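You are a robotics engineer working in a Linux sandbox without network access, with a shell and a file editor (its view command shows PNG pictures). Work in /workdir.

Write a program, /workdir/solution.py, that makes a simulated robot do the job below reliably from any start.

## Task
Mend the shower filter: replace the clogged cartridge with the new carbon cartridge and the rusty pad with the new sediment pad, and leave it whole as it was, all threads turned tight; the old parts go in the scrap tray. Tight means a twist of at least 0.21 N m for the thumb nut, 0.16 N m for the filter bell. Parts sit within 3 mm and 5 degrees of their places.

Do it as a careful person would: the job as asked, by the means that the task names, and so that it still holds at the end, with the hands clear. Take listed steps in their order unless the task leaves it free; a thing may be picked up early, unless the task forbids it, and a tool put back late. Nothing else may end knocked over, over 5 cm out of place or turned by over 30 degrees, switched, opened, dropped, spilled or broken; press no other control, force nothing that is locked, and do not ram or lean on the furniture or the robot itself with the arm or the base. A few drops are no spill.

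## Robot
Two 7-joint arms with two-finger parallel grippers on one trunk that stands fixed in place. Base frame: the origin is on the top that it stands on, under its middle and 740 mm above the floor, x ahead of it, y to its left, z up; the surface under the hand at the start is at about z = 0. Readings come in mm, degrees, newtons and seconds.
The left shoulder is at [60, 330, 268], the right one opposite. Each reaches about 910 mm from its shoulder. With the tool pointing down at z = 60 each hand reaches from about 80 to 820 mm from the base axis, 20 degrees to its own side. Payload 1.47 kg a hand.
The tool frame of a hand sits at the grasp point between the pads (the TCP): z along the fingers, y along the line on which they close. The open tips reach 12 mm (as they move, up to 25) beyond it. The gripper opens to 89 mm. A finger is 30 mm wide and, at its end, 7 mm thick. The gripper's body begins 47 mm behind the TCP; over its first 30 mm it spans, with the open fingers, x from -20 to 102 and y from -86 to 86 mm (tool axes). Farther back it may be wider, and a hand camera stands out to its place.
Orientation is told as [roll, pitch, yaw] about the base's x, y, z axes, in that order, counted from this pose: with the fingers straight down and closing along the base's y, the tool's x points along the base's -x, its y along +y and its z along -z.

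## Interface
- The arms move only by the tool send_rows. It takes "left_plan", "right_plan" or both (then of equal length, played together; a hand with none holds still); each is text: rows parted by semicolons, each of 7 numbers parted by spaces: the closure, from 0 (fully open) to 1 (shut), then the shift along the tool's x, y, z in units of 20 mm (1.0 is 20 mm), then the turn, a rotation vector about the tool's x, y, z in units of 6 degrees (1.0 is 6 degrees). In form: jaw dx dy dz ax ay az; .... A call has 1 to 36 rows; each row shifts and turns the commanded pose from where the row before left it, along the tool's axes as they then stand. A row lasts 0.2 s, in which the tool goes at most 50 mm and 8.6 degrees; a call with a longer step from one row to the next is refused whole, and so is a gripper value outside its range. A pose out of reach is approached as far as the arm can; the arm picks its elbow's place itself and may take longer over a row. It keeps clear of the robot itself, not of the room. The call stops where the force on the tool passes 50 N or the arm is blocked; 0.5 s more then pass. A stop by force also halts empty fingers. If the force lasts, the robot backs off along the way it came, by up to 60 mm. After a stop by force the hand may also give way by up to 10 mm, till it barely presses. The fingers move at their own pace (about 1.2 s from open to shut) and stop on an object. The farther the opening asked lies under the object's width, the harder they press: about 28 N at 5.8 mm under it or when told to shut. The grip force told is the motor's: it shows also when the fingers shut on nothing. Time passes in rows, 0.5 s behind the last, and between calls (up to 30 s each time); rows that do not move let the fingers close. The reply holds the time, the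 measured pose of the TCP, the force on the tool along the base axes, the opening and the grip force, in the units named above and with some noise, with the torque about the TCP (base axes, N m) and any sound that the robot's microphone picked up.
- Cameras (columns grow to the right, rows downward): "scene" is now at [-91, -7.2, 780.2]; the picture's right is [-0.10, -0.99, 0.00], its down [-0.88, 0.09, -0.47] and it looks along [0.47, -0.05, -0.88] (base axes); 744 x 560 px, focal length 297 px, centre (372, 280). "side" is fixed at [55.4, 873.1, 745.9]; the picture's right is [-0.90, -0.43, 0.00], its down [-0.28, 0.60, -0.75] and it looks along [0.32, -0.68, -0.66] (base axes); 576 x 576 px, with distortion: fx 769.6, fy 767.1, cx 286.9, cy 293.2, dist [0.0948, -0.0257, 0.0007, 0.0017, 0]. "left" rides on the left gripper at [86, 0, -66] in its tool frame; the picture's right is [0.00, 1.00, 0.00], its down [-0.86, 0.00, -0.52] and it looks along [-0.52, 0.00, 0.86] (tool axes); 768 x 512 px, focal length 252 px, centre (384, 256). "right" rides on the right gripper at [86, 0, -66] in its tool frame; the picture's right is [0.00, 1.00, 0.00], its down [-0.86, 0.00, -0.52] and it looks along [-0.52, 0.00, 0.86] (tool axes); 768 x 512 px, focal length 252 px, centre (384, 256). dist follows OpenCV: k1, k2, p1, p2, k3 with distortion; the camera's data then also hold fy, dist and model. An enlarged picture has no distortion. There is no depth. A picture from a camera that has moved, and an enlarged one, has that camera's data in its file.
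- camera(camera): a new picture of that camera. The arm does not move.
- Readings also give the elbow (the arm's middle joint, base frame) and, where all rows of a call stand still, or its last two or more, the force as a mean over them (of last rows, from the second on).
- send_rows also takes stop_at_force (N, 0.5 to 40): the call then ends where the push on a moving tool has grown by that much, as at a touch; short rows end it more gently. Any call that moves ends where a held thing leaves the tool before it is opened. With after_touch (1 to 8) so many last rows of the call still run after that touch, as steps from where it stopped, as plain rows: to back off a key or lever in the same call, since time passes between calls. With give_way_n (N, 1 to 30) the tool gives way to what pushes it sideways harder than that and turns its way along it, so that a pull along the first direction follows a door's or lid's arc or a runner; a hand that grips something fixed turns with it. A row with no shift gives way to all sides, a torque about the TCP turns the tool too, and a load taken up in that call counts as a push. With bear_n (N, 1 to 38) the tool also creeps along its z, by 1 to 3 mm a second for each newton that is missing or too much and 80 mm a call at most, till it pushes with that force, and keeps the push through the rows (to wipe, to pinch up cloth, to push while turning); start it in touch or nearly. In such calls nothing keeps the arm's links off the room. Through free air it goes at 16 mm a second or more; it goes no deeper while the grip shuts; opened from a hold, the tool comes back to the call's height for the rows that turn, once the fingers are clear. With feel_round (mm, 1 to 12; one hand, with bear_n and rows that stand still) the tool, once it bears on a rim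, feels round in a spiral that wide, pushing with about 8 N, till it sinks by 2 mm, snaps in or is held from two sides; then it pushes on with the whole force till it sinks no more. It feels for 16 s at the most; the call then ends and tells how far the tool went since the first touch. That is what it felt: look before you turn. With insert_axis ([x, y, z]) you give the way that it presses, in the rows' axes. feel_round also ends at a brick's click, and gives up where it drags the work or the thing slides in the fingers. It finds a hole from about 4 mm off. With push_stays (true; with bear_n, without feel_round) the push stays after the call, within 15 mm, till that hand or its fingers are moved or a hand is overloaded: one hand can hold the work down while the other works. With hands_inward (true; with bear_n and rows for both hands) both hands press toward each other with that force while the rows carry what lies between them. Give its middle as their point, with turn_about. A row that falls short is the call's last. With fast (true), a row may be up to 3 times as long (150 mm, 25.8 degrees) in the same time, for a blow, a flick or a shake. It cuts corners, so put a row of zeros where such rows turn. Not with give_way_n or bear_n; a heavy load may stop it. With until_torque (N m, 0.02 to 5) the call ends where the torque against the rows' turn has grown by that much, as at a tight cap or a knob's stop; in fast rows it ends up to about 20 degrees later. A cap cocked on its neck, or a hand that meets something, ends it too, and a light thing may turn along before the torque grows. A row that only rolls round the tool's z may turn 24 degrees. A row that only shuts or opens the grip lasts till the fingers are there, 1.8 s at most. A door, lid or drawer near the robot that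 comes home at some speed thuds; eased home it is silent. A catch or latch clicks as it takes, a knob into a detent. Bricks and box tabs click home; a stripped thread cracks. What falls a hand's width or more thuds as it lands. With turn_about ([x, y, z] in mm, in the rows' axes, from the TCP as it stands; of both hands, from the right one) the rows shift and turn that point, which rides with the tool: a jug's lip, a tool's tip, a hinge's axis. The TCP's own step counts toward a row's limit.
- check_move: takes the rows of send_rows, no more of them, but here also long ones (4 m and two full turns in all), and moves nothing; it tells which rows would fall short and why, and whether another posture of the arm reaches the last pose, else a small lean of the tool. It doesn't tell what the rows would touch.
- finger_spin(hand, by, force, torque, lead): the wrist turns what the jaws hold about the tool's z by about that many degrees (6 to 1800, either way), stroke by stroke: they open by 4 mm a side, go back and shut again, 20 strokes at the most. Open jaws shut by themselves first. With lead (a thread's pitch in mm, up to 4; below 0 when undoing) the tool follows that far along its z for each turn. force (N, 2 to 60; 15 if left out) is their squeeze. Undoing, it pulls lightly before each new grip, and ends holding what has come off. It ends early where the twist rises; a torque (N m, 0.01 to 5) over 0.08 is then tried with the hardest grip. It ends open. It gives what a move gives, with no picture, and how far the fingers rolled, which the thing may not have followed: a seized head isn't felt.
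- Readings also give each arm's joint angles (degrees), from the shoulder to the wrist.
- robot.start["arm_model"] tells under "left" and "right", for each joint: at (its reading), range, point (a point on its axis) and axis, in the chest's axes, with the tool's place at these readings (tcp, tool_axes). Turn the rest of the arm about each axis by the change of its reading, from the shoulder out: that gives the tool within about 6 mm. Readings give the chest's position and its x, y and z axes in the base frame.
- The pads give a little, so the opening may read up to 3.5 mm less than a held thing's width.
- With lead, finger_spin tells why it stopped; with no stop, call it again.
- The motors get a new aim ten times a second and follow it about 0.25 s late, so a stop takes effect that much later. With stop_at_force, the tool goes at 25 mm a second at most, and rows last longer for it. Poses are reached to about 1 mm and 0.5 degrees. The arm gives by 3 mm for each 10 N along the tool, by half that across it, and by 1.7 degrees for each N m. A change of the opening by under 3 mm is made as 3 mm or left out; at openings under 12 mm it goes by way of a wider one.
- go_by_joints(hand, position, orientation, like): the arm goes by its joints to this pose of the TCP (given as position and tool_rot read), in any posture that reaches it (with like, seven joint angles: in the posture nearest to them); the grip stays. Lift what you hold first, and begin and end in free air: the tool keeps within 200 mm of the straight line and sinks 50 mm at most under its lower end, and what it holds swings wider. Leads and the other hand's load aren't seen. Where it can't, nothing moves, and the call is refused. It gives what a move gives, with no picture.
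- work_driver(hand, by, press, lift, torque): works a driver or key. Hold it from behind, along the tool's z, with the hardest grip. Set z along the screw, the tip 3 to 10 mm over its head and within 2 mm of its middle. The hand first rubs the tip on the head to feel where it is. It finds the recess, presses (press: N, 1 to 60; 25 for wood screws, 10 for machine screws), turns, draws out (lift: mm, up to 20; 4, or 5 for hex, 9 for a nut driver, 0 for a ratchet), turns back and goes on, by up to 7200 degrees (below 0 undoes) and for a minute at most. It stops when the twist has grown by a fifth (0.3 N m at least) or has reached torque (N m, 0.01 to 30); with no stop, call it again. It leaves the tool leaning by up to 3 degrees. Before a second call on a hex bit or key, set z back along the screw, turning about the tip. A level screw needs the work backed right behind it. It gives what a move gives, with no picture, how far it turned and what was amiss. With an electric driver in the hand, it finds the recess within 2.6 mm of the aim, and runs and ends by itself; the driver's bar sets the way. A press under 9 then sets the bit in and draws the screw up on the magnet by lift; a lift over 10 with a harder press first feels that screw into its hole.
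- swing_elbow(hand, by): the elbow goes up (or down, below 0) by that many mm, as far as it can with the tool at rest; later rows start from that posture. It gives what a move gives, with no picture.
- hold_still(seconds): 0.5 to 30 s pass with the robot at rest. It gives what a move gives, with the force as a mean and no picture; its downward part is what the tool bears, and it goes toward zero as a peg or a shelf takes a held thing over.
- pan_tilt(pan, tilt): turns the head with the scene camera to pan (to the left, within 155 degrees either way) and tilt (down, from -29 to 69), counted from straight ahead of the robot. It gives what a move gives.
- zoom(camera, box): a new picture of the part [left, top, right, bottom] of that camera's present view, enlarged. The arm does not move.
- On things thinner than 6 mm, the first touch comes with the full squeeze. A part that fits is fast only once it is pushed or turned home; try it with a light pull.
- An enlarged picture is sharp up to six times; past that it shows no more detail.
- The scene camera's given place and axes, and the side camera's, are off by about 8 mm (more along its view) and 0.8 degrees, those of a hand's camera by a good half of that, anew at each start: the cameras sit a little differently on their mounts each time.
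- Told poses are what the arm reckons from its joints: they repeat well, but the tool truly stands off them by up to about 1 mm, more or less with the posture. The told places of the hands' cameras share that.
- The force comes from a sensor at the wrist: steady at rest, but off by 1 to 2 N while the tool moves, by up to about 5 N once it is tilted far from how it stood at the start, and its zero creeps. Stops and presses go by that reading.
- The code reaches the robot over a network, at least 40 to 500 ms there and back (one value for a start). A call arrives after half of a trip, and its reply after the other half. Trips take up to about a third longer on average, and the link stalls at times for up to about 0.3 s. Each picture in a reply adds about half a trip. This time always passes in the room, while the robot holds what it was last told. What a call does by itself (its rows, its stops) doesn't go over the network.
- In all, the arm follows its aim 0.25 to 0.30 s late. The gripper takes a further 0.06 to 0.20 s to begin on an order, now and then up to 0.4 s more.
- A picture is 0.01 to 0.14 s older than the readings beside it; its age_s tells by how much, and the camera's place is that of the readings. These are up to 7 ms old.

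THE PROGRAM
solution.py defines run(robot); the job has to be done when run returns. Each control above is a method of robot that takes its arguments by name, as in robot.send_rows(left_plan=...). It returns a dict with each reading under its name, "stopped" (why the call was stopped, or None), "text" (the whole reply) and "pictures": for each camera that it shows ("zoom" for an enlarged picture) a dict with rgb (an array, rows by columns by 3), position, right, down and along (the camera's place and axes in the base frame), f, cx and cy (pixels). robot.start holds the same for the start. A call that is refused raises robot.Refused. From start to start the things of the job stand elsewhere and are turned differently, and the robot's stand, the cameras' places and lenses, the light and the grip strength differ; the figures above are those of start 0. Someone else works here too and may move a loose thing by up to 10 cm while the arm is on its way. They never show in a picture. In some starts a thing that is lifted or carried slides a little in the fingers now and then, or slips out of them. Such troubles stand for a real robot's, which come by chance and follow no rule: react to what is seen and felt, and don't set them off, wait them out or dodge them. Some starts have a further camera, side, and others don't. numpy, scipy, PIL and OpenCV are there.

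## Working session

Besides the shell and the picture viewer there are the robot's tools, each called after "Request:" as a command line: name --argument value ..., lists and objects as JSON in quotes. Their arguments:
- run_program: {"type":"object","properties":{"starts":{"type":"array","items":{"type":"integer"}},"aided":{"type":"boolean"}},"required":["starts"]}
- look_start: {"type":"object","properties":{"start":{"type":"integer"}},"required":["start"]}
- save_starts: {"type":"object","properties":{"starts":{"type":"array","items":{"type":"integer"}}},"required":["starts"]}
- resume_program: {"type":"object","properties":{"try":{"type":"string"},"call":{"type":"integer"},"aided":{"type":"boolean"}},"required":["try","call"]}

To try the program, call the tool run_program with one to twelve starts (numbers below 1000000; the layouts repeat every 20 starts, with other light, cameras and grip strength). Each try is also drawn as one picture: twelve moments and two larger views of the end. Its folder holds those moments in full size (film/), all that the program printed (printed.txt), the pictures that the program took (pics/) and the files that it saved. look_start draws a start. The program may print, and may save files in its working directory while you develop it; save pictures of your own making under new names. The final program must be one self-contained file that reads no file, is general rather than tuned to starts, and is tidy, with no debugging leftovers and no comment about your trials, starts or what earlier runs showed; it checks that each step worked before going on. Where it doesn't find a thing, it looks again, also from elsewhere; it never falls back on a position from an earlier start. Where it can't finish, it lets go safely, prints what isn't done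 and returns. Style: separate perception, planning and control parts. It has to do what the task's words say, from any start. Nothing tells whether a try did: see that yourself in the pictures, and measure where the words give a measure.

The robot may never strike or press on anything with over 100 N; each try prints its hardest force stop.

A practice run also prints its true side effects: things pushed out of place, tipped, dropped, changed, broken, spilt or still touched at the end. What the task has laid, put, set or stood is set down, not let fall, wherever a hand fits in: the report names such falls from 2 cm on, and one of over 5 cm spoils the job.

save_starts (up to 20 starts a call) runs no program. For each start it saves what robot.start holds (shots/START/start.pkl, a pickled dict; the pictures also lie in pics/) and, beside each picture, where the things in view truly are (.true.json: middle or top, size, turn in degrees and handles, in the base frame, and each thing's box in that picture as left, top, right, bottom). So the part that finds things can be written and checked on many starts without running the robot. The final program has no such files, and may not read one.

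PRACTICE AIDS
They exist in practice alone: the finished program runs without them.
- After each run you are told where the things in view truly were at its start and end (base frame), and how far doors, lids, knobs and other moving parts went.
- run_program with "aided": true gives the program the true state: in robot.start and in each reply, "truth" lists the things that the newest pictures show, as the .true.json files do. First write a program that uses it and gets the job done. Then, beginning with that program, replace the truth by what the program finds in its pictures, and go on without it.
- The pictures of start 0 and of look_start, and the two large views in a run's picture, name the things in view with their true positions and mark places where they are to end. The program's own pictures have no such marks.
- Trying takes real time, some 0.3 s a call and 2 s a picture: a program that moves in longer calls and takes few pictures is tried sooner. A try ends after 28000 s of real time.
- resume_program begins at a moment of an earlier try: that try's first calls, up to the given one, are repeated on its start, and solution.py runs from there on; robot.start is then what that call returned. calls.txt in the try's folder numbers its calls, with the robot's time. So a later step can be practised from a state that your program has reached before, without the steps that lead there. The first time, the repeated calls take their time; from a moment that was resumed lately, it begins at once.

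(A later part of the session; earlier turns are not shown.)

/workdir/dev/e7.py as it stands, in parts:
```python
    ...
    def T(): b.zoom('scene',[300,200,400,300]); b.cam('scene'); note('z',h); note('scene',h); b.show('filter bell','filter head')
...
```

View /workdir/v/a.png

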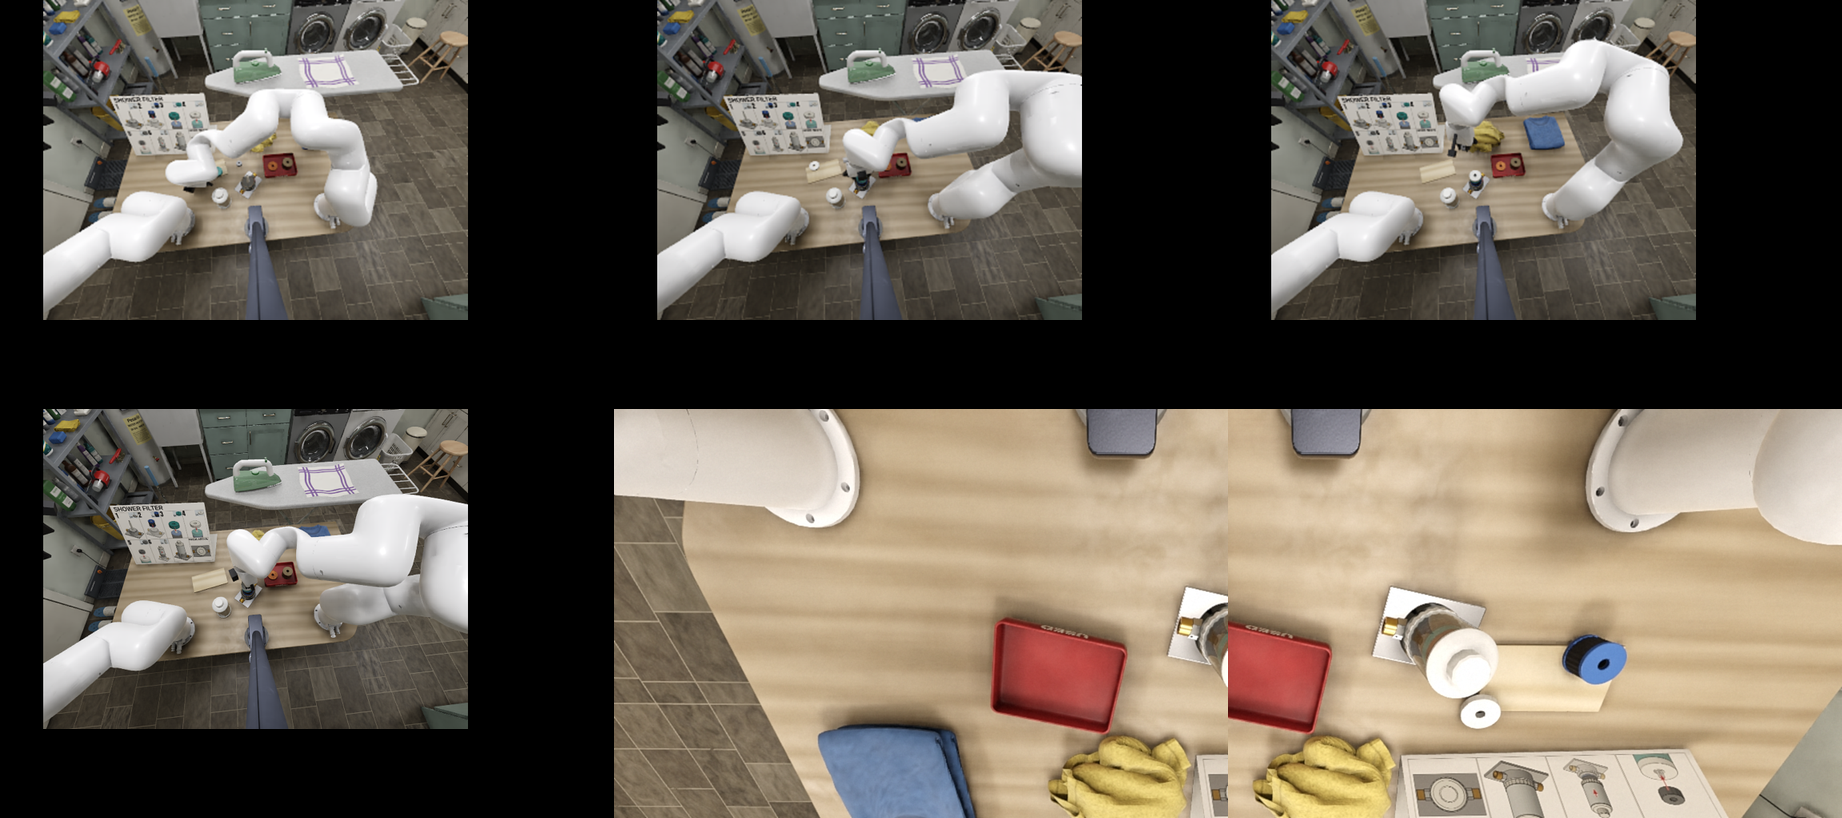

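```bash
cd /workdir; ls; ls src dev runs | head -100; cat src/a_geometry.py src/b_things.py
```

```text
dev
pics
runs
shots
solution.py
src
start0
tools_show.py
v
dev:
P.py
cal0.py
cal1.py
col.py
data.py
e1.py
e2.py
e3.py
e4.py
e5.py
e6.py
e7.py
e8.py
e9.py
fit0.py
fk.py
lib0.py
mont.py
t_over.py

runs:
002_start0
003_start0
004_start0
005_start0
006_start0
007_start0
008_start0
009_start0
010_start12
010_start13
010_start7
010_start9
011_start0
012_start22
012_start23
012_start27
012_start32
012_start33
012_start36
012_start37
012_start39

src:
a_geometry.py
b_things.py
c_perception.py
"""Mend the shower filter.

The file has five parts: geometry, the things of the job, perception, planning
and control, and last the job itself. Lengths are in mm, angles in degrees.
"""
import math
import re
from dataclasses import dataclass, replace

import cv2
import numpy as np
from scipy import ndimage
from scipy.optimize import least_squares
from scipy.spatial.transform import Rotation

# =============================================================================
# Geometry
# =============================================================================

UP = np.array([0.0, 0.0, 1.0])
TOOL_DOWN = np.diag([-1.0, 1.0, -1.0])


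def turn(vector):
    """Rotation matrix of a rotation vector in degrees."""
    return Rotation.from_rotvec(np.array(vector, float), degrees=True).as_matrix()


def turn_vector(matrix):
    return Rotation.from_matrix(matrix).as_rotvec(degrees=True)


def swing(start, end):
    """The least rotation that takes one unit vector to another."""
    axis = np.cross(start, end)
    size = np.linalg.norm(axis)
    return turn(axis / size * angle(start, end)) if size > 1e-9 else np.eye(3)


def angle(a, b):
    return math.degrees(math.acos(np.clip(np.dot(a, b), -1, 1)))


def bearing(vector):
    return math.degrees(math.atan2(vector[1], vector[0]))


def heading(degrees):
    return np.array([math.cos(math.radians(degrees)), math.sin(math.radians(degrees)), 0.0])


def wrap(degrees):
    return (degrees + 180) % 360 - 180


def flat_distance(a, b):
    return math.hypot(a[0] - b[0], a[1] - b[1])


class Pose:
    """A place p and axes R (as columns)."""

    def __init__(self, p=(0, 0, 0), R=None):
        self.p = np.array(p, float)
        self.R = np.eye(3) if R is None else np.array(R, float)

    def __matmul__(self, other):
        return Pose(self.p + self.R @ other.p, self.R @ other.R)

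    def __call__(self, points):
        return np.asarray(points, float) @ self.R.T + self.p

    def inverse(self):
        return Pose(-self.R.T @ self.p, self.R.T)

    def local(self, points):
        return (np.asarray(points, float) - self.p) @ self.R

    def moved(self, shift):
        return Pose(self.p + shift, self.R)

    def raised(self, height):
        return self.moved(UP * height)

    def at_height(self, z):
        return Pose([self.p[0], self.p[1], z], self.R)

    def nudged(self, change):
        """Shifted and turned in its own axes by six numbers."""
        return self @ Pose(change[:3], turn(change[3:]))

    @property
    def axis(self):
        return self.R[:, 2]

    @property
    def yaw(self):
        return bearing(self.R[:, 0])

    @property
    def tilt(self):
        return min(angle(self.axis, UP), angle(self.axis, -UP))


def upright(x, y, z=0.0, yaw=0.0):
    return Pose([x, y, z], turn([0, 0, yaw]))


def tool_down(point, azimuth):
    """The tool pointing down, with its camera toward the azimuth."""
    return Pose(point, turn([0, 0, azimuth - 180]) @ TOOL_DOWN)


# =============================================================================
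# The things of the job
# =============================================================================


@dataclass(frozen=True)
class Cylinder:
    """A cylinder on the z axis. `seen` names the edges that show in pictures."""
    radius: float
    foot: float
    top: float
    seen: str = "top foot side"

    def edges(self, eye):
        """Points on its edges as seen from the eye, and their tangents."""
        edges = []
        for name, z in (("top", self.top), ("foot", self.foot)):
            if name in self.seen:
                a = np.linspace(0, 2 * np.pi, int(24 + 2 * self.radius), endpoint=False)
                ring = np.c_[np.cos(a), np.sin(a), 0 * a]
                edges.append((ring * self.radius + UP * z, np.cross(UP, ring)))
        distance = math.hypot(eye[0], eye[1])
        if "side" in self.seen and distance > 1.2 * self.radius:
            line = np.outer(np.arange(self.foot + 1.5, self.top - 1, 3), UP)
            aside = math.degrees(math.acos(self.radius / distance))
            for way in (bearing(eye) - aside, bearing(eye) + aside):
                edges.append((line + self.radius * heading(way), 0 * line + UP))
        return edges

    def hides(self, points, eye):
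        ray = eye - points
        rise = np.where(abs(ray[:, 2]) < 1e-6, 1e-6, ray[:, 2])
        ends = (np.array([[self.foot + 0.2], [self.top - 0.2]]) - points[:, 2]) / rise
        first, last = np.maximum(ends.min(0), 0), np.minimum(ends.max(0), 1)
        along = -(points[:, :2] * ray[:, :2]).sum(1) / ((ray[:, :2] ** 2).sum(1) + 1e-9)
        nearest = points[:, :2] + np.clip(along, first, last)[:, None] * ray[:, :2]
        return (first < last) & (np.hypot(*nearest.T) < self.radius - 0.05)

    def gap(self, points):
        aside = np.hypot(points[:, 0], points[:, 1]) - self.radius
        return np.maximum(aside, np.maximum(points[:, 2] - self.top, self.foot - points[:, 2]))


@dataclass(frozen=True)
class Box:
    """A box about the z axis, of which the upper outline shows. With a wall it is hollow."""
    half_x: float
    half_y: float
    foot: float
    top: float
    seen: str = "top"
    wall: float = 0.0

    def edges(self, eye):
        edges = []
        for side in range(4 if self.seen else 0):
            out, half = (self.half_y, self.half_x) if side % 2 else (self.half_x, self.half_y)
            tangent = heading(90 * side + 90)
            line = np.outer(np.linspace(-0.85, 0.85, 26) * half, tangent)
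            edges.append((line + out * heading(90 * side) + UP * self.top, 0 * line + tangent))
        return edges

    def hides(self, points, eye):
        return np.zeros(len(points), bool)

    def gap(self, points):
        aside = np.maximum(abs(points[:, 0]) - self.half_x, abs(points[:, 1]) - self.half_y)
        if self.wall:
            aside = np.maximum(aside, -aside - self.wall)
        return np.maximum(aside, points[:, 2] - self.top)


def lifted(shape, height, **changes):
    return tuple(replace(solid, foot=solid.foot + height, top=solid.top + height, **changes)
                 for solid in shape)


@dataclass(frozen=True)
class Colour:
    """Log ratios to the table's wood: red to green, blue to green, and brightness."""
    mean: tuple
    spread: tuple

    def likeness(self, tones):
        return np.exp(-0.5 * (((tones - self.mean) / self.spread) ** 2).sum(-1))


WOOD = Colour((0.0, 0.0, 0.0), (0.09, 0.1, 0.45))
WHITE = Colour((-0.09, 0.15, 0.33), (0.06, 0.06, 0.2))
PAPER = Colour((-0.08, 0.13, 0.05), (0.06, 0.06, 0.25))
GREY = Colour((-0.1, 0.19, -0.05), (0.06, 0.07, 0.4))
BLUE = Colour((-0.5, 0.6, -0.35), (0.22, 0.22, 0.4))
TEAL = Colour((-0.55, 0.12, 0.05), (0.22, 0.12, 0.4))
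ORANGE = Colour((0.45, -0.42, -0.25), (0.18, 0.25, 0.4))
TAN = Colour((0.03, -0.08, -0.3), (0.06, 0.09, 0.2))
RED = Colour((0.8, 0.15, -0.8), (0.35, 0.15, 0.6))


@dataclass(frozen=True, eq=False)
class Part:
    """A round part of the filter. Its frame is at the middle of its foot, z up its axis."""
    name: str
    shape: tuple
    colour: Colour
    face: tuple         # inner radius, outer radius and height of its coloured upper face
    seat: float         # height of its foot in the whole filter
    width: float        # across the place where it is gripped
    grip: float         # height of the TCP over its foot when gripped
    pitch: float = 0.0  # of its thread
    thread: float = 0.0  # how far over the seat its foot meets the thread
    tight: float = 0.0  # the least twist, in N m

    @property
    def radius(self):
        return max(solid.radius for solid in self.shape)

    @property
    def height(self):
        return max(solid.top for solid in self.shape)


def disc(name, colour, height, seat):
    shape = (Cylinder(24.9, 0.4, height - 0.4), Cylinder(7, 0, height, "top foot"))
    return Part(name, shape, colour, (7, 25, height), seat, 50, 25)


def cartridge(name, colour):
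    shape = (Cylinder(24.9, 0.3, 3, "top foot"), Cylinder(24, 3, 39, "side"),
             Cylinder(24.9, 39, 41.7, "top foot"), Cylinder(7, 0, 42, "top foot"))
    return Part(name, shape, colour, (7, 25, 42), 46, 50, 44)


OLD_CARTRIDGE = cartridge("clogged cartridge", TAN)
NEW_CARTRIDGE = cartridge("new carbon cartridge", BLUE)
RING = disc("mineral ring", TEAL, 16, 88)
OLD_PAD = disc("rusty pad", ORANGE, 12, 104)
NEW_PAD = disc("new sediment pad", WHITE, 12, 104)
NUT = Part("thumb nut", (Cylinder(14.7, 0.4, 13.6), Cylinder(4.6, 0, 14, "top foot")),
           GREY, (4.6, 14.5, 14), 116, 29, 27.5, pitch=1.25, thread=11, tight=0.21)
BELL = Part("filter bell",
            (Cylinder(34, 0, 12, ""), Cylinder(31.5, 12, 101, ""),
             Cylinder(32.5, 101, 103.8, "top foot"), Cylinder(16.7, 108, 128.8, "top side"),
             Cylinder(14.75, 128.8, 131, "top")),
            WHITE, (0, 32, 104), 36, 33.5, 140, pitch=2.5, thread=7.5, tight=0.16)

STEM_TOP = 128.0
BASE = (Box(58.6, 40.9, 0, 8), Box(66, 12, 0, 34, ""), Cylinder(35, 8, 46, ""))
STEM = (Cylinder(6, 46, 113, "side"), Cylinder(4, 113, 127, "side"),
        Cylinder(3, 127, STEM_TOP, "top"))
TRAY = (Box(80, 60, 0, 30, wall=5),)
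TRAY_FLOOR = 4.0
BOARD_TOP = 8.5
LEAFLET = (Box(148.5, 210, -150, 0),)
LEAFLET_FACE = Pose(R=turn([0, -63, 0])) @ Pose([148.5, 0, 0])


def filter_shape(parts):
    """The head with these parts on it. Discs have play on the stem, so they only hide."""
    if BELL in parts:
        return BASE + lifted(BELL.shape, BELL.seat)
    shape = BASE + STEM
    for part in parts:
        shape += lifted(part.shape, part.seat, **({} if part.pitch else {"seen": ""}))
    return shape
```

```bash
cd /workdir; cat src/c_perception.py
```

```text
# =============================================================================
# Perception
# =============================================================================

CELL = 2.0
TABLE = np.stack(np.meshgrid(np.arange(-60, 520, CELL), np.arange(-520, 620, CELL), [0.0],
                             indexing="ij"), -1)[:, :, 0]

# How firmly a fit holds on to its first guess: x, y, z and the turns about them.
FREE_PART = np.array([0.01, 0.01, 0.01, 0.02, 0.02, 1e3])
STANDING = np.array([0.01, 0.01, 3.0, 40.0, 40.0, 0.01])
ON_TABLE = np.array([0.01, 0.01, 1e3, 1e4, 1e4, 0.01])
MOUNT = np.array([0.02, 0.02, 0.02, 1.0, 1.0, 1.0])


def picture_pose(picture):
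    axes = np.c_[picture["right"], picture["down"], picture["along"]]
    return Pose(picture["position"], Rotation.from_matrix(axes).as_matrix())


def sample(image, pixels):
    pixels = np.clip(pixels, -9, 9999).astype(np.float32)
    return cv2.remap(image, pixels[..., 0], pixels[..., 1], cv2.INTER_LINEAR,
                     borderMode=cv2.BORDER_REPLICATE)


def cell_of(points):
    index = np.round((points[..., :2] - TABLE[0, 0, :2]) / CELL).astype(int)
    index = np.clip(index, 0, np.array(TABLE.shape[:2]) - 1)
    return index[..., 0], index[..., 1]


class View:
    """A picture, with its camera's told place corrected by the error of the mount."""

    def __init__(self, picture, mount, wood=None):
        self.told = picture_pose(picture)
        self.pose = self.told @ mount
        self.focus = picture["f"]
        self.centre = np.array([picture["cx"], picture["cy"]]) - 0.5
        self.rgb = np.asarray(picture["rgb"], np.float32)[..., :3]
        self.lab = cv2.cvtColor(self.rgb / 255, cv2.COLOR_RGB2Lab) * np.float32([1, 1.5, 1.5])
        self.smooth = cv2.GaussianBlur(self.lab, (0, 0), 1.0)
        self.wood = self.table_colour() if wood is None else wood

    def project(self, points, pose=None):
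        local = (pose or self.pose).local(points)
        return self.centre + self.focus * local[..., :2] / np.maximum(local[..., 2:], 1)

    def scale(self, points):
        """Pixels for each mm at these points."""
        return self.focus / np.maximum(self.pose.local(points)[..., 2], 1)

    def shows(self, points):
        pixels = self.project(points)
        return ((pixels > 2) & (pixels < np.array(self.rgb.shape[1::-1]) - 3)).all(-1)

    def table_colour(self):
        near = TABLE[(abs(TABLE[..., 0] - 170) < 120) & (abs(TABLE[..., 1]) < 260)][::7]
        return np.median(sample(self.rgb, self.project(near[self.shows(near)])[None])[0], 0)

    def tones(self, points):
        """The colours at a grid of points, in the terms of Colour."""
        ratio = np.log((sample(self.rgb, self.project(points)) + 2) / (self.wood + 2))
        red, green, blue = np.moveaxis(ratio, -1, 0)
        return np.stack([red - green, blue - green, green], -1)

    def likeness(self, colour, points):
        return colour.likeness(self.tones(points)) * self.shows(points)

    def outline(self, shape, pose):
        """A shape's visible edges: own points, pixels, normals in the picture, scales."""
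        eye = pose.local(self.pose.p)
        points, tangents = map(np.vstack, zip(*(e for solid in shape for e in solid.edges(eye))))
        hidden = np.any([solid.hides(points, eye) for solid in shape], 0)
        keep = ~hidden & self.shows(pose(points))
        points, tangents = points[keep], tangents[keep]
        pixels = self.project(pose(points))
        along = self.project(pose(points + 0.1 * tangents)) - pixels
        normals = along[:, ::-1] * [-1, 1] / (np.linalg.norm(along, axis=1)[:, None] + 1e-9)
        return points, pixels, normals, self.scale(pose(points))


class Edges:
    """The edges that a view has within some mm of a shape's outline."""

    def __init__(self, view, shape, pose, reach):
        self.view = view
        self.points, pixels, self.normals, self.scales = view.outline(shape, pose)
        self.pixels, self.weights = pixels, np.zeros(len(pixels))
        if len(pixels) == 0:
            return
        width = max(reach * np.median(self.scales), 2.5)
        steps = np.arange(-math.ceil(width) - 1, math.ceil(width) + 1.1, 0.5)
        lines = pixels[:, None] + steps[:, None] * self.normals[:, None]
        along = self.normals[:, None, ::-1] * [-2, 2]
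        profile = sum(sample(view.smooth, lines + k * along) for k in (-1, 0, 1)) / 3
        slope = np.linalg.norm(profile[:, 2:] - profile[:, :-2], axis=2)
        before, here, after = slope[:, :-2], slope[:, 1:-1], slope[:, 2:]
        peaks = (here >= before) & (here > after) & (here > 0.7)
        merit = peaks * np.sqrt(here) * np.exp(-(steps[2:-2] / width) ** 2)
        best = np.arange(len(pixels)), merit.argmax(1)
        bend = np.minimum(before[best] - 2 * here[best] + after[best], -1e-6)
        offset = steps[2:-2][best[1]] + np.clip(0.25 * (before[best] - after[best]) / bend, -1, 1)
        self.pixels = pixels + offset[:, None] * self.normals
        self.weights = peaks[best] * np.minimum(here[best] / 3, 1)

    def misses(self, pose, camera=None):
        """How far, in mm, the outline at this pose lies from the edges."""
        pixels = self.view.project(pose(self.points), camera)
        return ((pixels - self.pixels) * self.normals).sum(1) / self.scales

    def support(self, pose):
        """The share of the outline that lies on an edge."""
        close = abs(self.misses(pose)) < np.maximum(0.5, 1.2 / self.scales)
        return (close * np.minimum(2 * self.weights, 1)).sum() / max(len(close), 40)


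@dataclass
class Fit:
    pose: Pose
    support: float


def solve(misses, weights, stiffness, change, tolerance):
    """Robust Gauss-Newton steps; the stiffness draws the change toward zero."""
    for _ in range(4):
        now = misses(change)
        slopes = np.array([misses(change + d) - now for d in 1e-3 * np.eye(len(change))]) / 1e-3
        trust = weights / (1 + (now / tolerance) ** 2)
        change = change - np.linalg.solve((slopes * trust) @ slopes.T + np.diag(stiffness),
                                          slopes @ (trust * now) + stiffness * change)
    return change


def refine(view, shape, guess, stiffness, reaches=(3, 2, 1.2, 0.8, 0.8)):
    """Draw a shape's outline onto the edges near it."""
    change = np.zeros(6)
    for reach in reaches:
        edges = Edges(view, shape, guess.nudged(change), reach)
        change = solve(lambda c: edges.misses(guess.nudged(c)), edges.weights, stiffness,
                       change, reach / 3)
    pose = guess.nudged(change)
    return Fit(pose, edges.support(pose))


def align(view, shape, guesses, span, step=1.0):
    """Slide each guess level over the picture to where its outline meets the most edges."""
    size = step * float(view.scale(guesses[0].p))
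    blurred = cv2.GaussianBlur(view.lab, (0, 0), max(0.8 * size, 0.8))
    slopes = [cv2.Sobel(blurred, -1, *order) * (max(size, 1) / 8) for order in ((1, 0), (0, 1))]
    line = np.arange(-span, span + 0.1, step)
    shifts = np.stack(np.meshgrid(line, line, [0.0]), -1).reshape(-1, 3)
    fits = []
    for guess in guesses:
        points, _, normals, _ = view.outline(shape, guess)
        if len(points) < 20:
            continue
        few = slice(None, None, 1 + len(points) // 130)
        moved = guess(points[few]) + shifts[:, None]
        across, down = (sample(slope, view.project(moved)) for slope in slopes)
        x, y = normals[few].T[..., None].astype(np.float32)
        strength = np.maximum(np.linalg.norm(across * x + down * y, axis=2)
                              - np.linalg.norm(across * y - down * x, axis=2), 0)
        scores = (strength / (strength + 2) * view.shows(moved)).mean(1)
        fits.append(Fit(guess.moved(shifts[scores.argmax()]), scores.max()))
    return [fit.pose for fit in sorted(fits, key=lambda fit: -fit.support)]


def best_fit(view, shape, guesses, stiffness, span, step=1.0, tries=3):
    poses = align(view, shape, guesses, span, step)[:tries]
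    fits = [refine(view, shape, pose, stiffness) for pose in poses]
    return max(fits, key=lambda fit: fit.support, default=Fit(guesses[0], 0.0))


def has_colour(view, part, pose):
    """Whether the part's face has its hue; enlarged pictures differ in brightness."""
    inner, outer, height = part.face
    ring = np.array([heading(a) for a in range(0, 360, 10)]) * (inner + 2 * outer) / 3
    tones = np.median(view.tones(pose(ring + UP * height)[None])[0], 0)
    return part.colour.likeness(np.r_[tones[:2], part.colour.mean[2]]) > 0.05


def tipped(part, pose, tilt, ways):
    """The pose tipped about the part's upper face, in so many directions."""
    face = Pose(UP * part.face[2])
    return [pose @ face @ Pose(R=turn(tilt * heading(360 * k / ways))) @ face.inverse()
            for k in range(ways)]


def measure_part(view, part, guesses, span):
    """The pose of a part near one of the guesses, or None."""
    fit = best_fit(view, part.shape, guesses, FREE_PART, span)
    return fit.pose if fit.support > 0.55 and has_colour(view, part, fit.pose) else None


def measure_filter(view, parts, guess, span, turns, step=1.0):
    """The pose of the head with these parts on it, or None."""
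    guesses = [upright(*guess.p[:2], yaw=guess.yaw + by) for by in turns]
    fit = best_fit(view, filter_shape(parts), guesses, STANDING, span, step)
    return fit.pose if fit.support > 0.5 else None


def calibrate(views, shape, guess):
    """The error of a hand camera's mount, from views of one standing thing, or None."""
    loose = np.array([0.01, 0.01, 0.01, 1.0, 1.0, 0.1])
    heights = [guess.raised(z) for z in (-10, -5, 0, 5, 10)]
    poses = [best_fit(view, shape, heights, loose, 18).pose for view in views]
    change = np.zeros(12)
    for reach in (6, 2, 1.5, 1.2, 0.8, 0.8):
        edges = [Edges(view, shape, pose, min(reach, 2)) for view, pose in zip(views, poses)]

        def misses(c):
            mount, pose = Pose().nudged(c[:6]), guess.nudged(c[6:])
            return np.concatenate([e.misses(pose, e.view.told @ mount) for e in edges])

        weights = np.concatenate([e.weights for e in edges])
        stiffness = np.r_[MOUNT, STANDING * [1, 1, 1e4, 1, 1, 1]]
        change = solve(misses, weights, stiffness, change, reach / 3)
        mount, poses = Pose().nudged(change[:6]), [guess.nudged(change[6:])] * len(views)
        for view in views:
            view.pose = view.told @ mount
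    good = np.median([e.support(poses[0]) for e in edges]) > 0.6
    return mount if good else None


def sightings(view, part, foot, most=4):
    """Places in a wide view where a face of the part's size and colour shows, best first."""
    inner, outer, height = part.face
    radii = np.hypot(*np.mgrid[-24:25, -24:25]) * CELL
    face = (radii > inner + 1) & (radii < outer - 1)
    around = (radii > outer + 3) & (radii < outer + 11)
    hole = radii < inner - 1
    pattern = face / face.sum() - 0.8 * around / around.sum() - 0.25 * hole / max(hole.sum(), 1)
    score = cv2.filter2D(view.likeness(part.colour, TABLE + UP * (foot + height)), -1, pattern)
    peaks = (score == ndimage.maximum_filter(score, int(2 * outer / CELL))) & (score > 0.1)
    return [Pose(p + UP * foot) for p in TABLE[peaks][np.argsort(-score[peaks])]][:most * 4]


def measure_tray(view, guess, span=14):
    guesses = [guess.nudged([0, 0, 0, 0, 0, by]) for by in (0, -4, 4)]
    fit = best_fit(view, TRAY, guesses, ON_TABLE, span, 2.0)
    floor = fit.pose(np.mgrid[-60:61:10, -40:41:10, 15:16].T.reshape(1, -1, 3))
    return fit.pose if fit.support > 0.3 and view.likeness(RED, floor).mean() > 0.25 else None


def find_tray(view):
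    """The largest red patch of the tray's size."""
    labels, count = ndimage.label(view.likeness(RED, TABLE + UP * 25) > 0.2)
    for label in 1 + np.argsort(-np.bincount(labels.ravel())[1:])[:min(count, 3)]:
        middle, sides, yaw = cv2.minAreaRect(TABLE[labels == label][:, :2].astype(np.float32))
        if 135 < max(sides) < 200 and 95 < min(sides) < 150:
            return measure_tray(view, upright(*middle, yaw=yaw + 90 * (sides[0] < sides[1])))
    return None


def find_leaflet(view):
    """The pose of the leaflet's face: paper inside its outline, none just outside."""
    def grid(xs, ys):
        return LEAFLET_FACE(np.stack(np.meshgrid(xs, ys, [0.0]), -1).reshape(-1, 3))

    inside = np.vstack([grid([-141, -132], np.linspace(-200, 200, 12)),
                        grid(np.linspace(-120, 60, 6), [-203, 203])])
    outside = np.vstack([grid([-156, -170], np.linspace(-200, 200, 12)),
                         grid(np.linspace(-120, 60, 6), [-222, 222])])
    places = TABLE[90::2, ::3].reshape(-1, 1, 3)
    best = Fit(None, 0.35)
    for yaw in range(-24, 25, 2):
        paper = [view.likeness(PAPER, places + upright(0, 0, yaw=yaw)(points)).mean(1)
                 for points in (inside, outside)]
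        scores = paper[0] - paper[1]
        if scores.max() > best.support:
            best = Fit(upright(*places[scores.argmax(), 0, :2], yaw=yaw) @ LEAFLET_FACE,
                       scores.max())
    return best.pose


def shadow_of(view, shape, pose):
    """The cells of the table that a thing covers in a view."""
    points = []
    for solid in shape:
        eye = pose.local(view.pose.p)
        points += [edge[0] for z in (solid.foot, solid.top)
                   for edge in replace(solid, top=z, seen="top").edges(eye)]
    rays = pose(np.vstack(points)) - view.pose.p
    ground = view.pose.p - rays * (view.pose.p[2] / np.minimum(rays[:, 2:], -1))
    mask = np.zeros(TABLE.shape[:2], np.uint8)
    cv2.fillConvexPoly(mask, cv2.convexHull(np.stack(cell_of(ground)[::-1], -1)), 1)
    return ndimage.binary_dilation(mask, iterations=8)


def map_table(view, things):
    """For each cell, how far it is to the end of the bare, even wood and to unknown clutter."""
    wood = view.likeness(WOOD, TABLE) > 0.15
    lab = sample(view.smooth, view.project(TABLE))
    slope = np.sqrt(sum((np.gradient(lab, axis=axis) ** 2).sum(-1) for axis in (0, 1)))
    uneven = ndimage.binary_opening(slope > 1.3, np.ones((2, 2)))
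    known = np.any([shadow_of(view, shape, pose) for shape, pose in things], 0)
    clutter = ndimage.binary_opening(~wood & ~known & view.shows(TABLE), iterations=5)
    return (CELL * ndimage.distance_transform_edt(wood & ~uneven),
            CELL * ndimage.distance_transform_edt(~clutter))
```

```bash
cd /workdir; cat dev/P.py dev/data.py dev/t_over.py
```

```text
import sys,warnings,time; sys.path.insert(0,'/workdir/dev')
from data import *
for f in ('a_geometry','b_things','c_perception'): exec(compile(open(f'/workdir/src/{f}.py').read(),f,'exec'))
PARTS={p.name:p for p in (OLD_CARTRIDGE,NEW_CARTRIDGE,RING,OLD_PAD,NEW_PAD,NUT,BELL)}
def draw(view,items,im=None,col=(255,0,0)):
    im=view.rgb.astype(np.uint8).copy() if im is None else im
    for shape,pose in items:
        if pose is None: continue
        for u in view.outline(shape,pose)[1]: cv2.circle(im,tuple(int(v) for v in np.round(u*16)),16,col,-1,cv2.LINE_AA,4)
    return im
def sheet(ims,cols,path='/workdir/v/a.png',scale=1):
    ims=[cv2.resize(i,None,fx=scale,fy=scale,interpolation=cv2.INTER_AREA) for i in ims]; h=max(i.shape[0] for i in ims); w=max(i.shape[1] for i in ims)
    o=np.zeros((h*((len(ims)+cols-1)//cols),w*cols,3),np.uint8)
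    for k,i in enumerate(ims): o[k//cols*h:k//cols*h+i.shape[0],k%cols*w:k%cols*w+i.shape[1]]=i
    Image.fromarray(o).save(path)
def centre(part,pose): return pose(UP*part.height/2)
r1=lambda x:np.round(x,1).tolist()
import json,glob,os,numpy as np
from PIL import Image
def pic(f):
    d=json.load(open(f[:-4]+'.json')); d['rgb']=np.array(Image.open(f).convert('RGB')); d['file']=f; return d
def run_pics(folder):
    m=json.load(open(folder+'/meta.json')); fs=[f for f in sorted(glob.glob(folder+'/pics/*.png')) if not os.path.basename(f).startswith('000')]
    for e,f in zip(m,fs): e['file']=f
    return [e for e in m if 'file' in e]
def proj(p,X):
    d=np.array(X,float)-p['position']
    return np.stack([p['cx']+p['f']*(d@p['right'])/(d@p['along']),p['cy']+p['f']*(d@p['down'])/(d@p['along'])],-1)
exec(open('/workdir/dev/P.py').read())
ims=[]
for d in sorted(glob.glob('runs/01[02]_start*')):
    if not os.path.exists(d+'/meta.json'): continue
    es=run_pics(d)
    for k,e in enumerate(es):
        if e['tag']!='over' or (e['hand']=='right' and '012' in d): continue
        t0=time.time(); v=View(pic(e['file']),Pose()); T=e['truth']; tray=find_tray(v); t1=time.time(); leaf=find_leaflet(v); t2=time.time()
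        o=[d[-7:]]
        o.append('tray '+str(None if tray is None else (r1(tray.p[:2]-T['scrap tray']['centre'][:2]),round((tray.yaw-T['scrap tray']['yaw']+90)%180-90,1))))
        L=T['shower filter leaflet']
        if leaf: f=leaf@LEAFLET_FACE.inverse(); o.append('leaf '+str((r1(f.local(L['centre'])[:2]),round(f.yaw-L['yaw']-90,1))))
        things=[(TRAY,tray),(LEAFLET,leaf),(filter_shape([BELL]),upright(*T['filter head']['centre'][:2],0,T['filter head']['yaw']))]
        for part,foot in((BELL,36),(NEW_PAD,4),(NEW_CARTRIDGE,4)):
            c=T[part.name]['centre']; s=sightings(v,part,foot); ds=[flat_distance(p.p,c) for p in s]; i=int(np.argmin(ds)); o.append(f'{part.name[-4:]} #{i}/{len(s)} {ds[i]:.0f}')
            if part is not BELL: things.append((part.shape,s[i]))
        print(*o,round(t1-t0,1),round(t2-t1,1))
        bare,clut=map_table(v,[t for t in things if t[1] is not None])
        top=sample(v.rgb,v.project(TABLE)); top[bare>37]*=[.6,1,.6]; top[bare==0]*=.6; top[clut==0]=top[clut==0]*.5+[120,0,120]
        ims+=[cv2.resize(draw(v,things),None,fx=.566,fy=.566,interpolation=cv2.INTER_AREA),top.clip(0,255).astype(np.uint8)]
sheet([np.hstack(ims[i:i+2]) for i in range(0,len(ims),2)],2,scale=.85)
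```

```bash
cd /workdir; python - <<'E'
s=open('dev/t_over.py').read()
s=s.replace("L=T['shower filter leaflet']\n        if leaf:","L=T.get('shower filter leaflet')\n        if leaf and L:")
s=s.replace("c=T[part.name]['centre'];","if part.name not in T: continue\n            c=T[part.name]['centre'];")
open('dev/t_over.py','w').write(s)
E
python dev/t_over.py; cat dev/lib0.py
```

```text
start12 tray ([-5.2, -6.6], 0.7) bell #0/16 12  pad #0/16 9 idge #0/5 7 0.3 5.1
start13 tray ([8.4, -3.8], -0.3) leaf ([86.3, 8.0], 1.0) bell #0/16 7  pad #0/16 9 idge #0/6 12 0.1 4.3
_start7 tray ([2.1, -2.4], -0.0) leaf ([91.1, 8.4], 0.0) bell #0/16 5  pad #0/16 6 idge #0/6 8 0.1 5.0
_start9 tray ([2.7, 6.7], -0.5) leaf ([81.3, 7.2], 0.0) bell #0/16 6  pad #0/16 8 idge #0/3 8 0.1 5.0
start22 tray ([-1.4, 13.9], -1.9) leaf ([91.0, -1.0], 0.0) bell #0/16 7  pad #0/16 5 idge #0/5 4 0.1 4.8
start23 tray ([-0.8, -0.4], 0.4) leaf ([94.7, 10.3], -1.0) bell #0/16 5  pad #0/16 4 idge #0/3 9 0.1 4.4
start27 tray ([-2.1, 3.1], -1.0) leaf ([94.2, 1.9], 0.0) bell #0/16 1  pad #0/16 4 idge #0/6 7 0.1 3.7
start33 tray ([0.7, 3.1], 0.1) leaf ([94.1, 1.7], 0.0) bell #0/16 4  pad #0/16 4 idge #0/7 3 0.1 3.6
start36 tray ([-4.4, 5.7], -0.3) leaf ([101.6, -4.9], 2.0) bell #0/16 6  pad #0/16 9 idge #0/4 14 0.1 3.6
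start37 tray ([1.9, 0.9], 0.0) leaf ([94.2, 2.7], 0.0) bell #0/16 4  pad #0/16 3 idge #0/8 4 0.1 3.6
start39 tray ([-4.9, 3.1], -0.1) leaf ([104.2, 3.9], 0.0) bell #0/16 4  pad #0/16 6 idge #0/9 6 0.1 3.7
import numpy as np, math, pickle
from scipy.spatial.transform import Rotation as Rot
R0=np.diag([-1.,1,-1])
def rpy2R(r): return Rot.from_euler('xyz',r,degrees=True).as_matrix()@R0
def down(yaw): return rpy2R([0,0,yaw])
_LOG=open('log.txt','w',buffering=1)
def print(*a): _LOG.write(' '.join(str(x) for x in a)+'\n')
class Bot:
    def __init__(s,robot):
        s.r=robot; s.last=robot.start; s.jaw={h:(0.0 if robot.start[h+'_grip_width']>85 else 1.0) for h in('left','right')}; s.truth={}
        s.upd(robot.start)
    def upd(s,r):
        if 'left_position' in r: s.last=r
        for t in r.get('truth',[]): s.truth[t['name']]=t
    def call(s,name,h=None,tag='',**k):
        r=getattr(s.r,name)(**k); s.upd(r)
        if h and h+'_position' in r:
            std={'t','stopped','text','truth','pictures','chest position','chest axes','head pan, tilt'}
            ex={a:b for a,b in r.items() if a not in std and not a.startswith(('left_','right_','left j','right j'))}
            print(f"{tag or name} t={r['t']} p={r[h+'_position']} r={r[h+'_tool_rot']} F={r[h+'_contact_force']} T={r[h+'_ft_torque']} j7={r[h+'_joint angles'][6]} w={r[h+'_grip_width']} g={r[h+'_grip_force']} stop={(r['stopped'] or '')[-110:-50] if len(r['stopped'] or '')>120 else r['stopped'] or ''} {({k[:40]:str(v)[:90] for k,v in ex.items() if not k.startswith('stopped in')}) or ''}".replace(', ',','))
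        return r
    def pose(s,h): return np.array(s.last[h+'_position'],float),rpy2R(s.last[h+'_tool_rot'])
    def rows(s,h,p,R,step=45,turn=8,jaw=None):
        p0,Ra=s.pose(h); jaw=s.jaw[h] if jaw is None else jaw
        rv=Rot.from_matrix(Ra.T@R).as_rotvec(); d=np.array(p,float)-p0
        n=max(1,math.ceil(np.linalg.norm(d)/step),math.ceil(np.degrees(np.linalg.norm(rv))/turn))
        out=[]
        for i in range(n):
            Ri=Ra@Rot.from_rotvec(rv*i/n).as_matrix()
            out.append([jaw,*(Ri.T@d/n/20),*(np.degrees(rv)/n/6)])
        return out
    def txt(s,rows): return ';'.join(' '.join(f'{v:.4f}' for v in r) for r in rows)
    def send(s,h,rows,tag='',**k):
        s.jaw[h]=rows[-1][0]
        return s.call('send_rows',h,tag,**{h+'_plan':s.txt(rows)},**k)
    def move(s,h,p,R=None,step=45,turn=8,jaw=None,tag='move',**k):
        if R is None: R=s.pose(h)[1]
        rows=s.rows(h,p,R,step,turn,jaw)
        for i in range(0,len(rows),36): r=s.send(h,rows[i:i+36],tag,**k)
        return r
    def grip(s,h,jaw): return s.send(h,[[jaw,0,0,0,0,0,0]],f'grip{jaw:.2f}')
    def cam(s,c): return s.call('camera',camera=c)['pictures'][c]
    def zoom(s,c,box): return s.call('zoom',camera=c,box=[int(b) for b in box])['pictures']['zoom']
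    def show(s,*names):
        for n in names:
            t=s.truth.get(n)
            if t: print('   T',n,t['centre'],t['yaw'],t['tilt'],t['foot_top_z'])
def proj(p,X):
    d=np.array(X,float)-p['position']
    return np.array([p['cx']+p['f']*(d@p['right'])/(d@p['along']),p['cy']+p['f']*(d@p['down'])/(d@p['along'])])
SH={'left':np.array([60,330.]),'right':np.array([60,-330.])}; SG={'left':1,'right':-1}
def wrap(a): return (a+180)%360-180
def radial(h,p): d=np.array(p[:2])-SH[h]; return math.degrees(math.atan2(d[1],d[0]))
def Raz(az): return down(az-180)
def az_now(b,h):
    p,R=b.pose(h); a=math.degrees(math.atan2(R[1,0],R[0,0])); g=radial(h,p)+SG[h]*b.last[h+'_joint angles'][6]
    return g+wrap(a-g)
def path_rows(b,h,pts,step=45,turn=8,jaw=None):
    p,R=b.pose(h); az=az_now(b,h); jaw=b.jaw[h] if jaw is None else jaw; rows=[]
    for q,a in pts:
        q=np.array(q,float); n=max(1,math.ceil(np.linalg.norm(q-p)/step),math.ceil(abs(a-az)/turn)); p0,a0=p,az
        for i in range(1,n+1):
            pi=p0+(q-p0)*i/n; Ri=Raz(a0+(a-a0)*i/n)
            rows.append([jaw,*(R.T@(pi-p)/20),*(np.degrees(Rot.from_matrix(R.T@Ri).as_rotvec())/6)]); p,R=pi,Ri
        az=a
    return rows
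def go(b,h,p,az=None,step=45,turn=8,jaw=None,tag='go',**k):
    az=az_now(b,h) if az is None else az
    rows=path_rows(b,h,[(p,az)],step,turn,jaw)
    for i in range(0,len(rows),36): r=b.send(h,rows[i:i+36],tag,**k)
    if any('out of reach' in a for a in r): raise RuntimeError('reach')
    return r
def settle(b,h,p,az=None):
    for i in range(2):
        if np.linalg.norm((b.pose(h)[0]-p)[:2])<0.6: break
        az=az_now(b,h) if az is None else az
        b.send(h,path_rows(b,h,[(p,az)])+[[b.jaw[h],0,0,0,0,0,0]],'settle')
```

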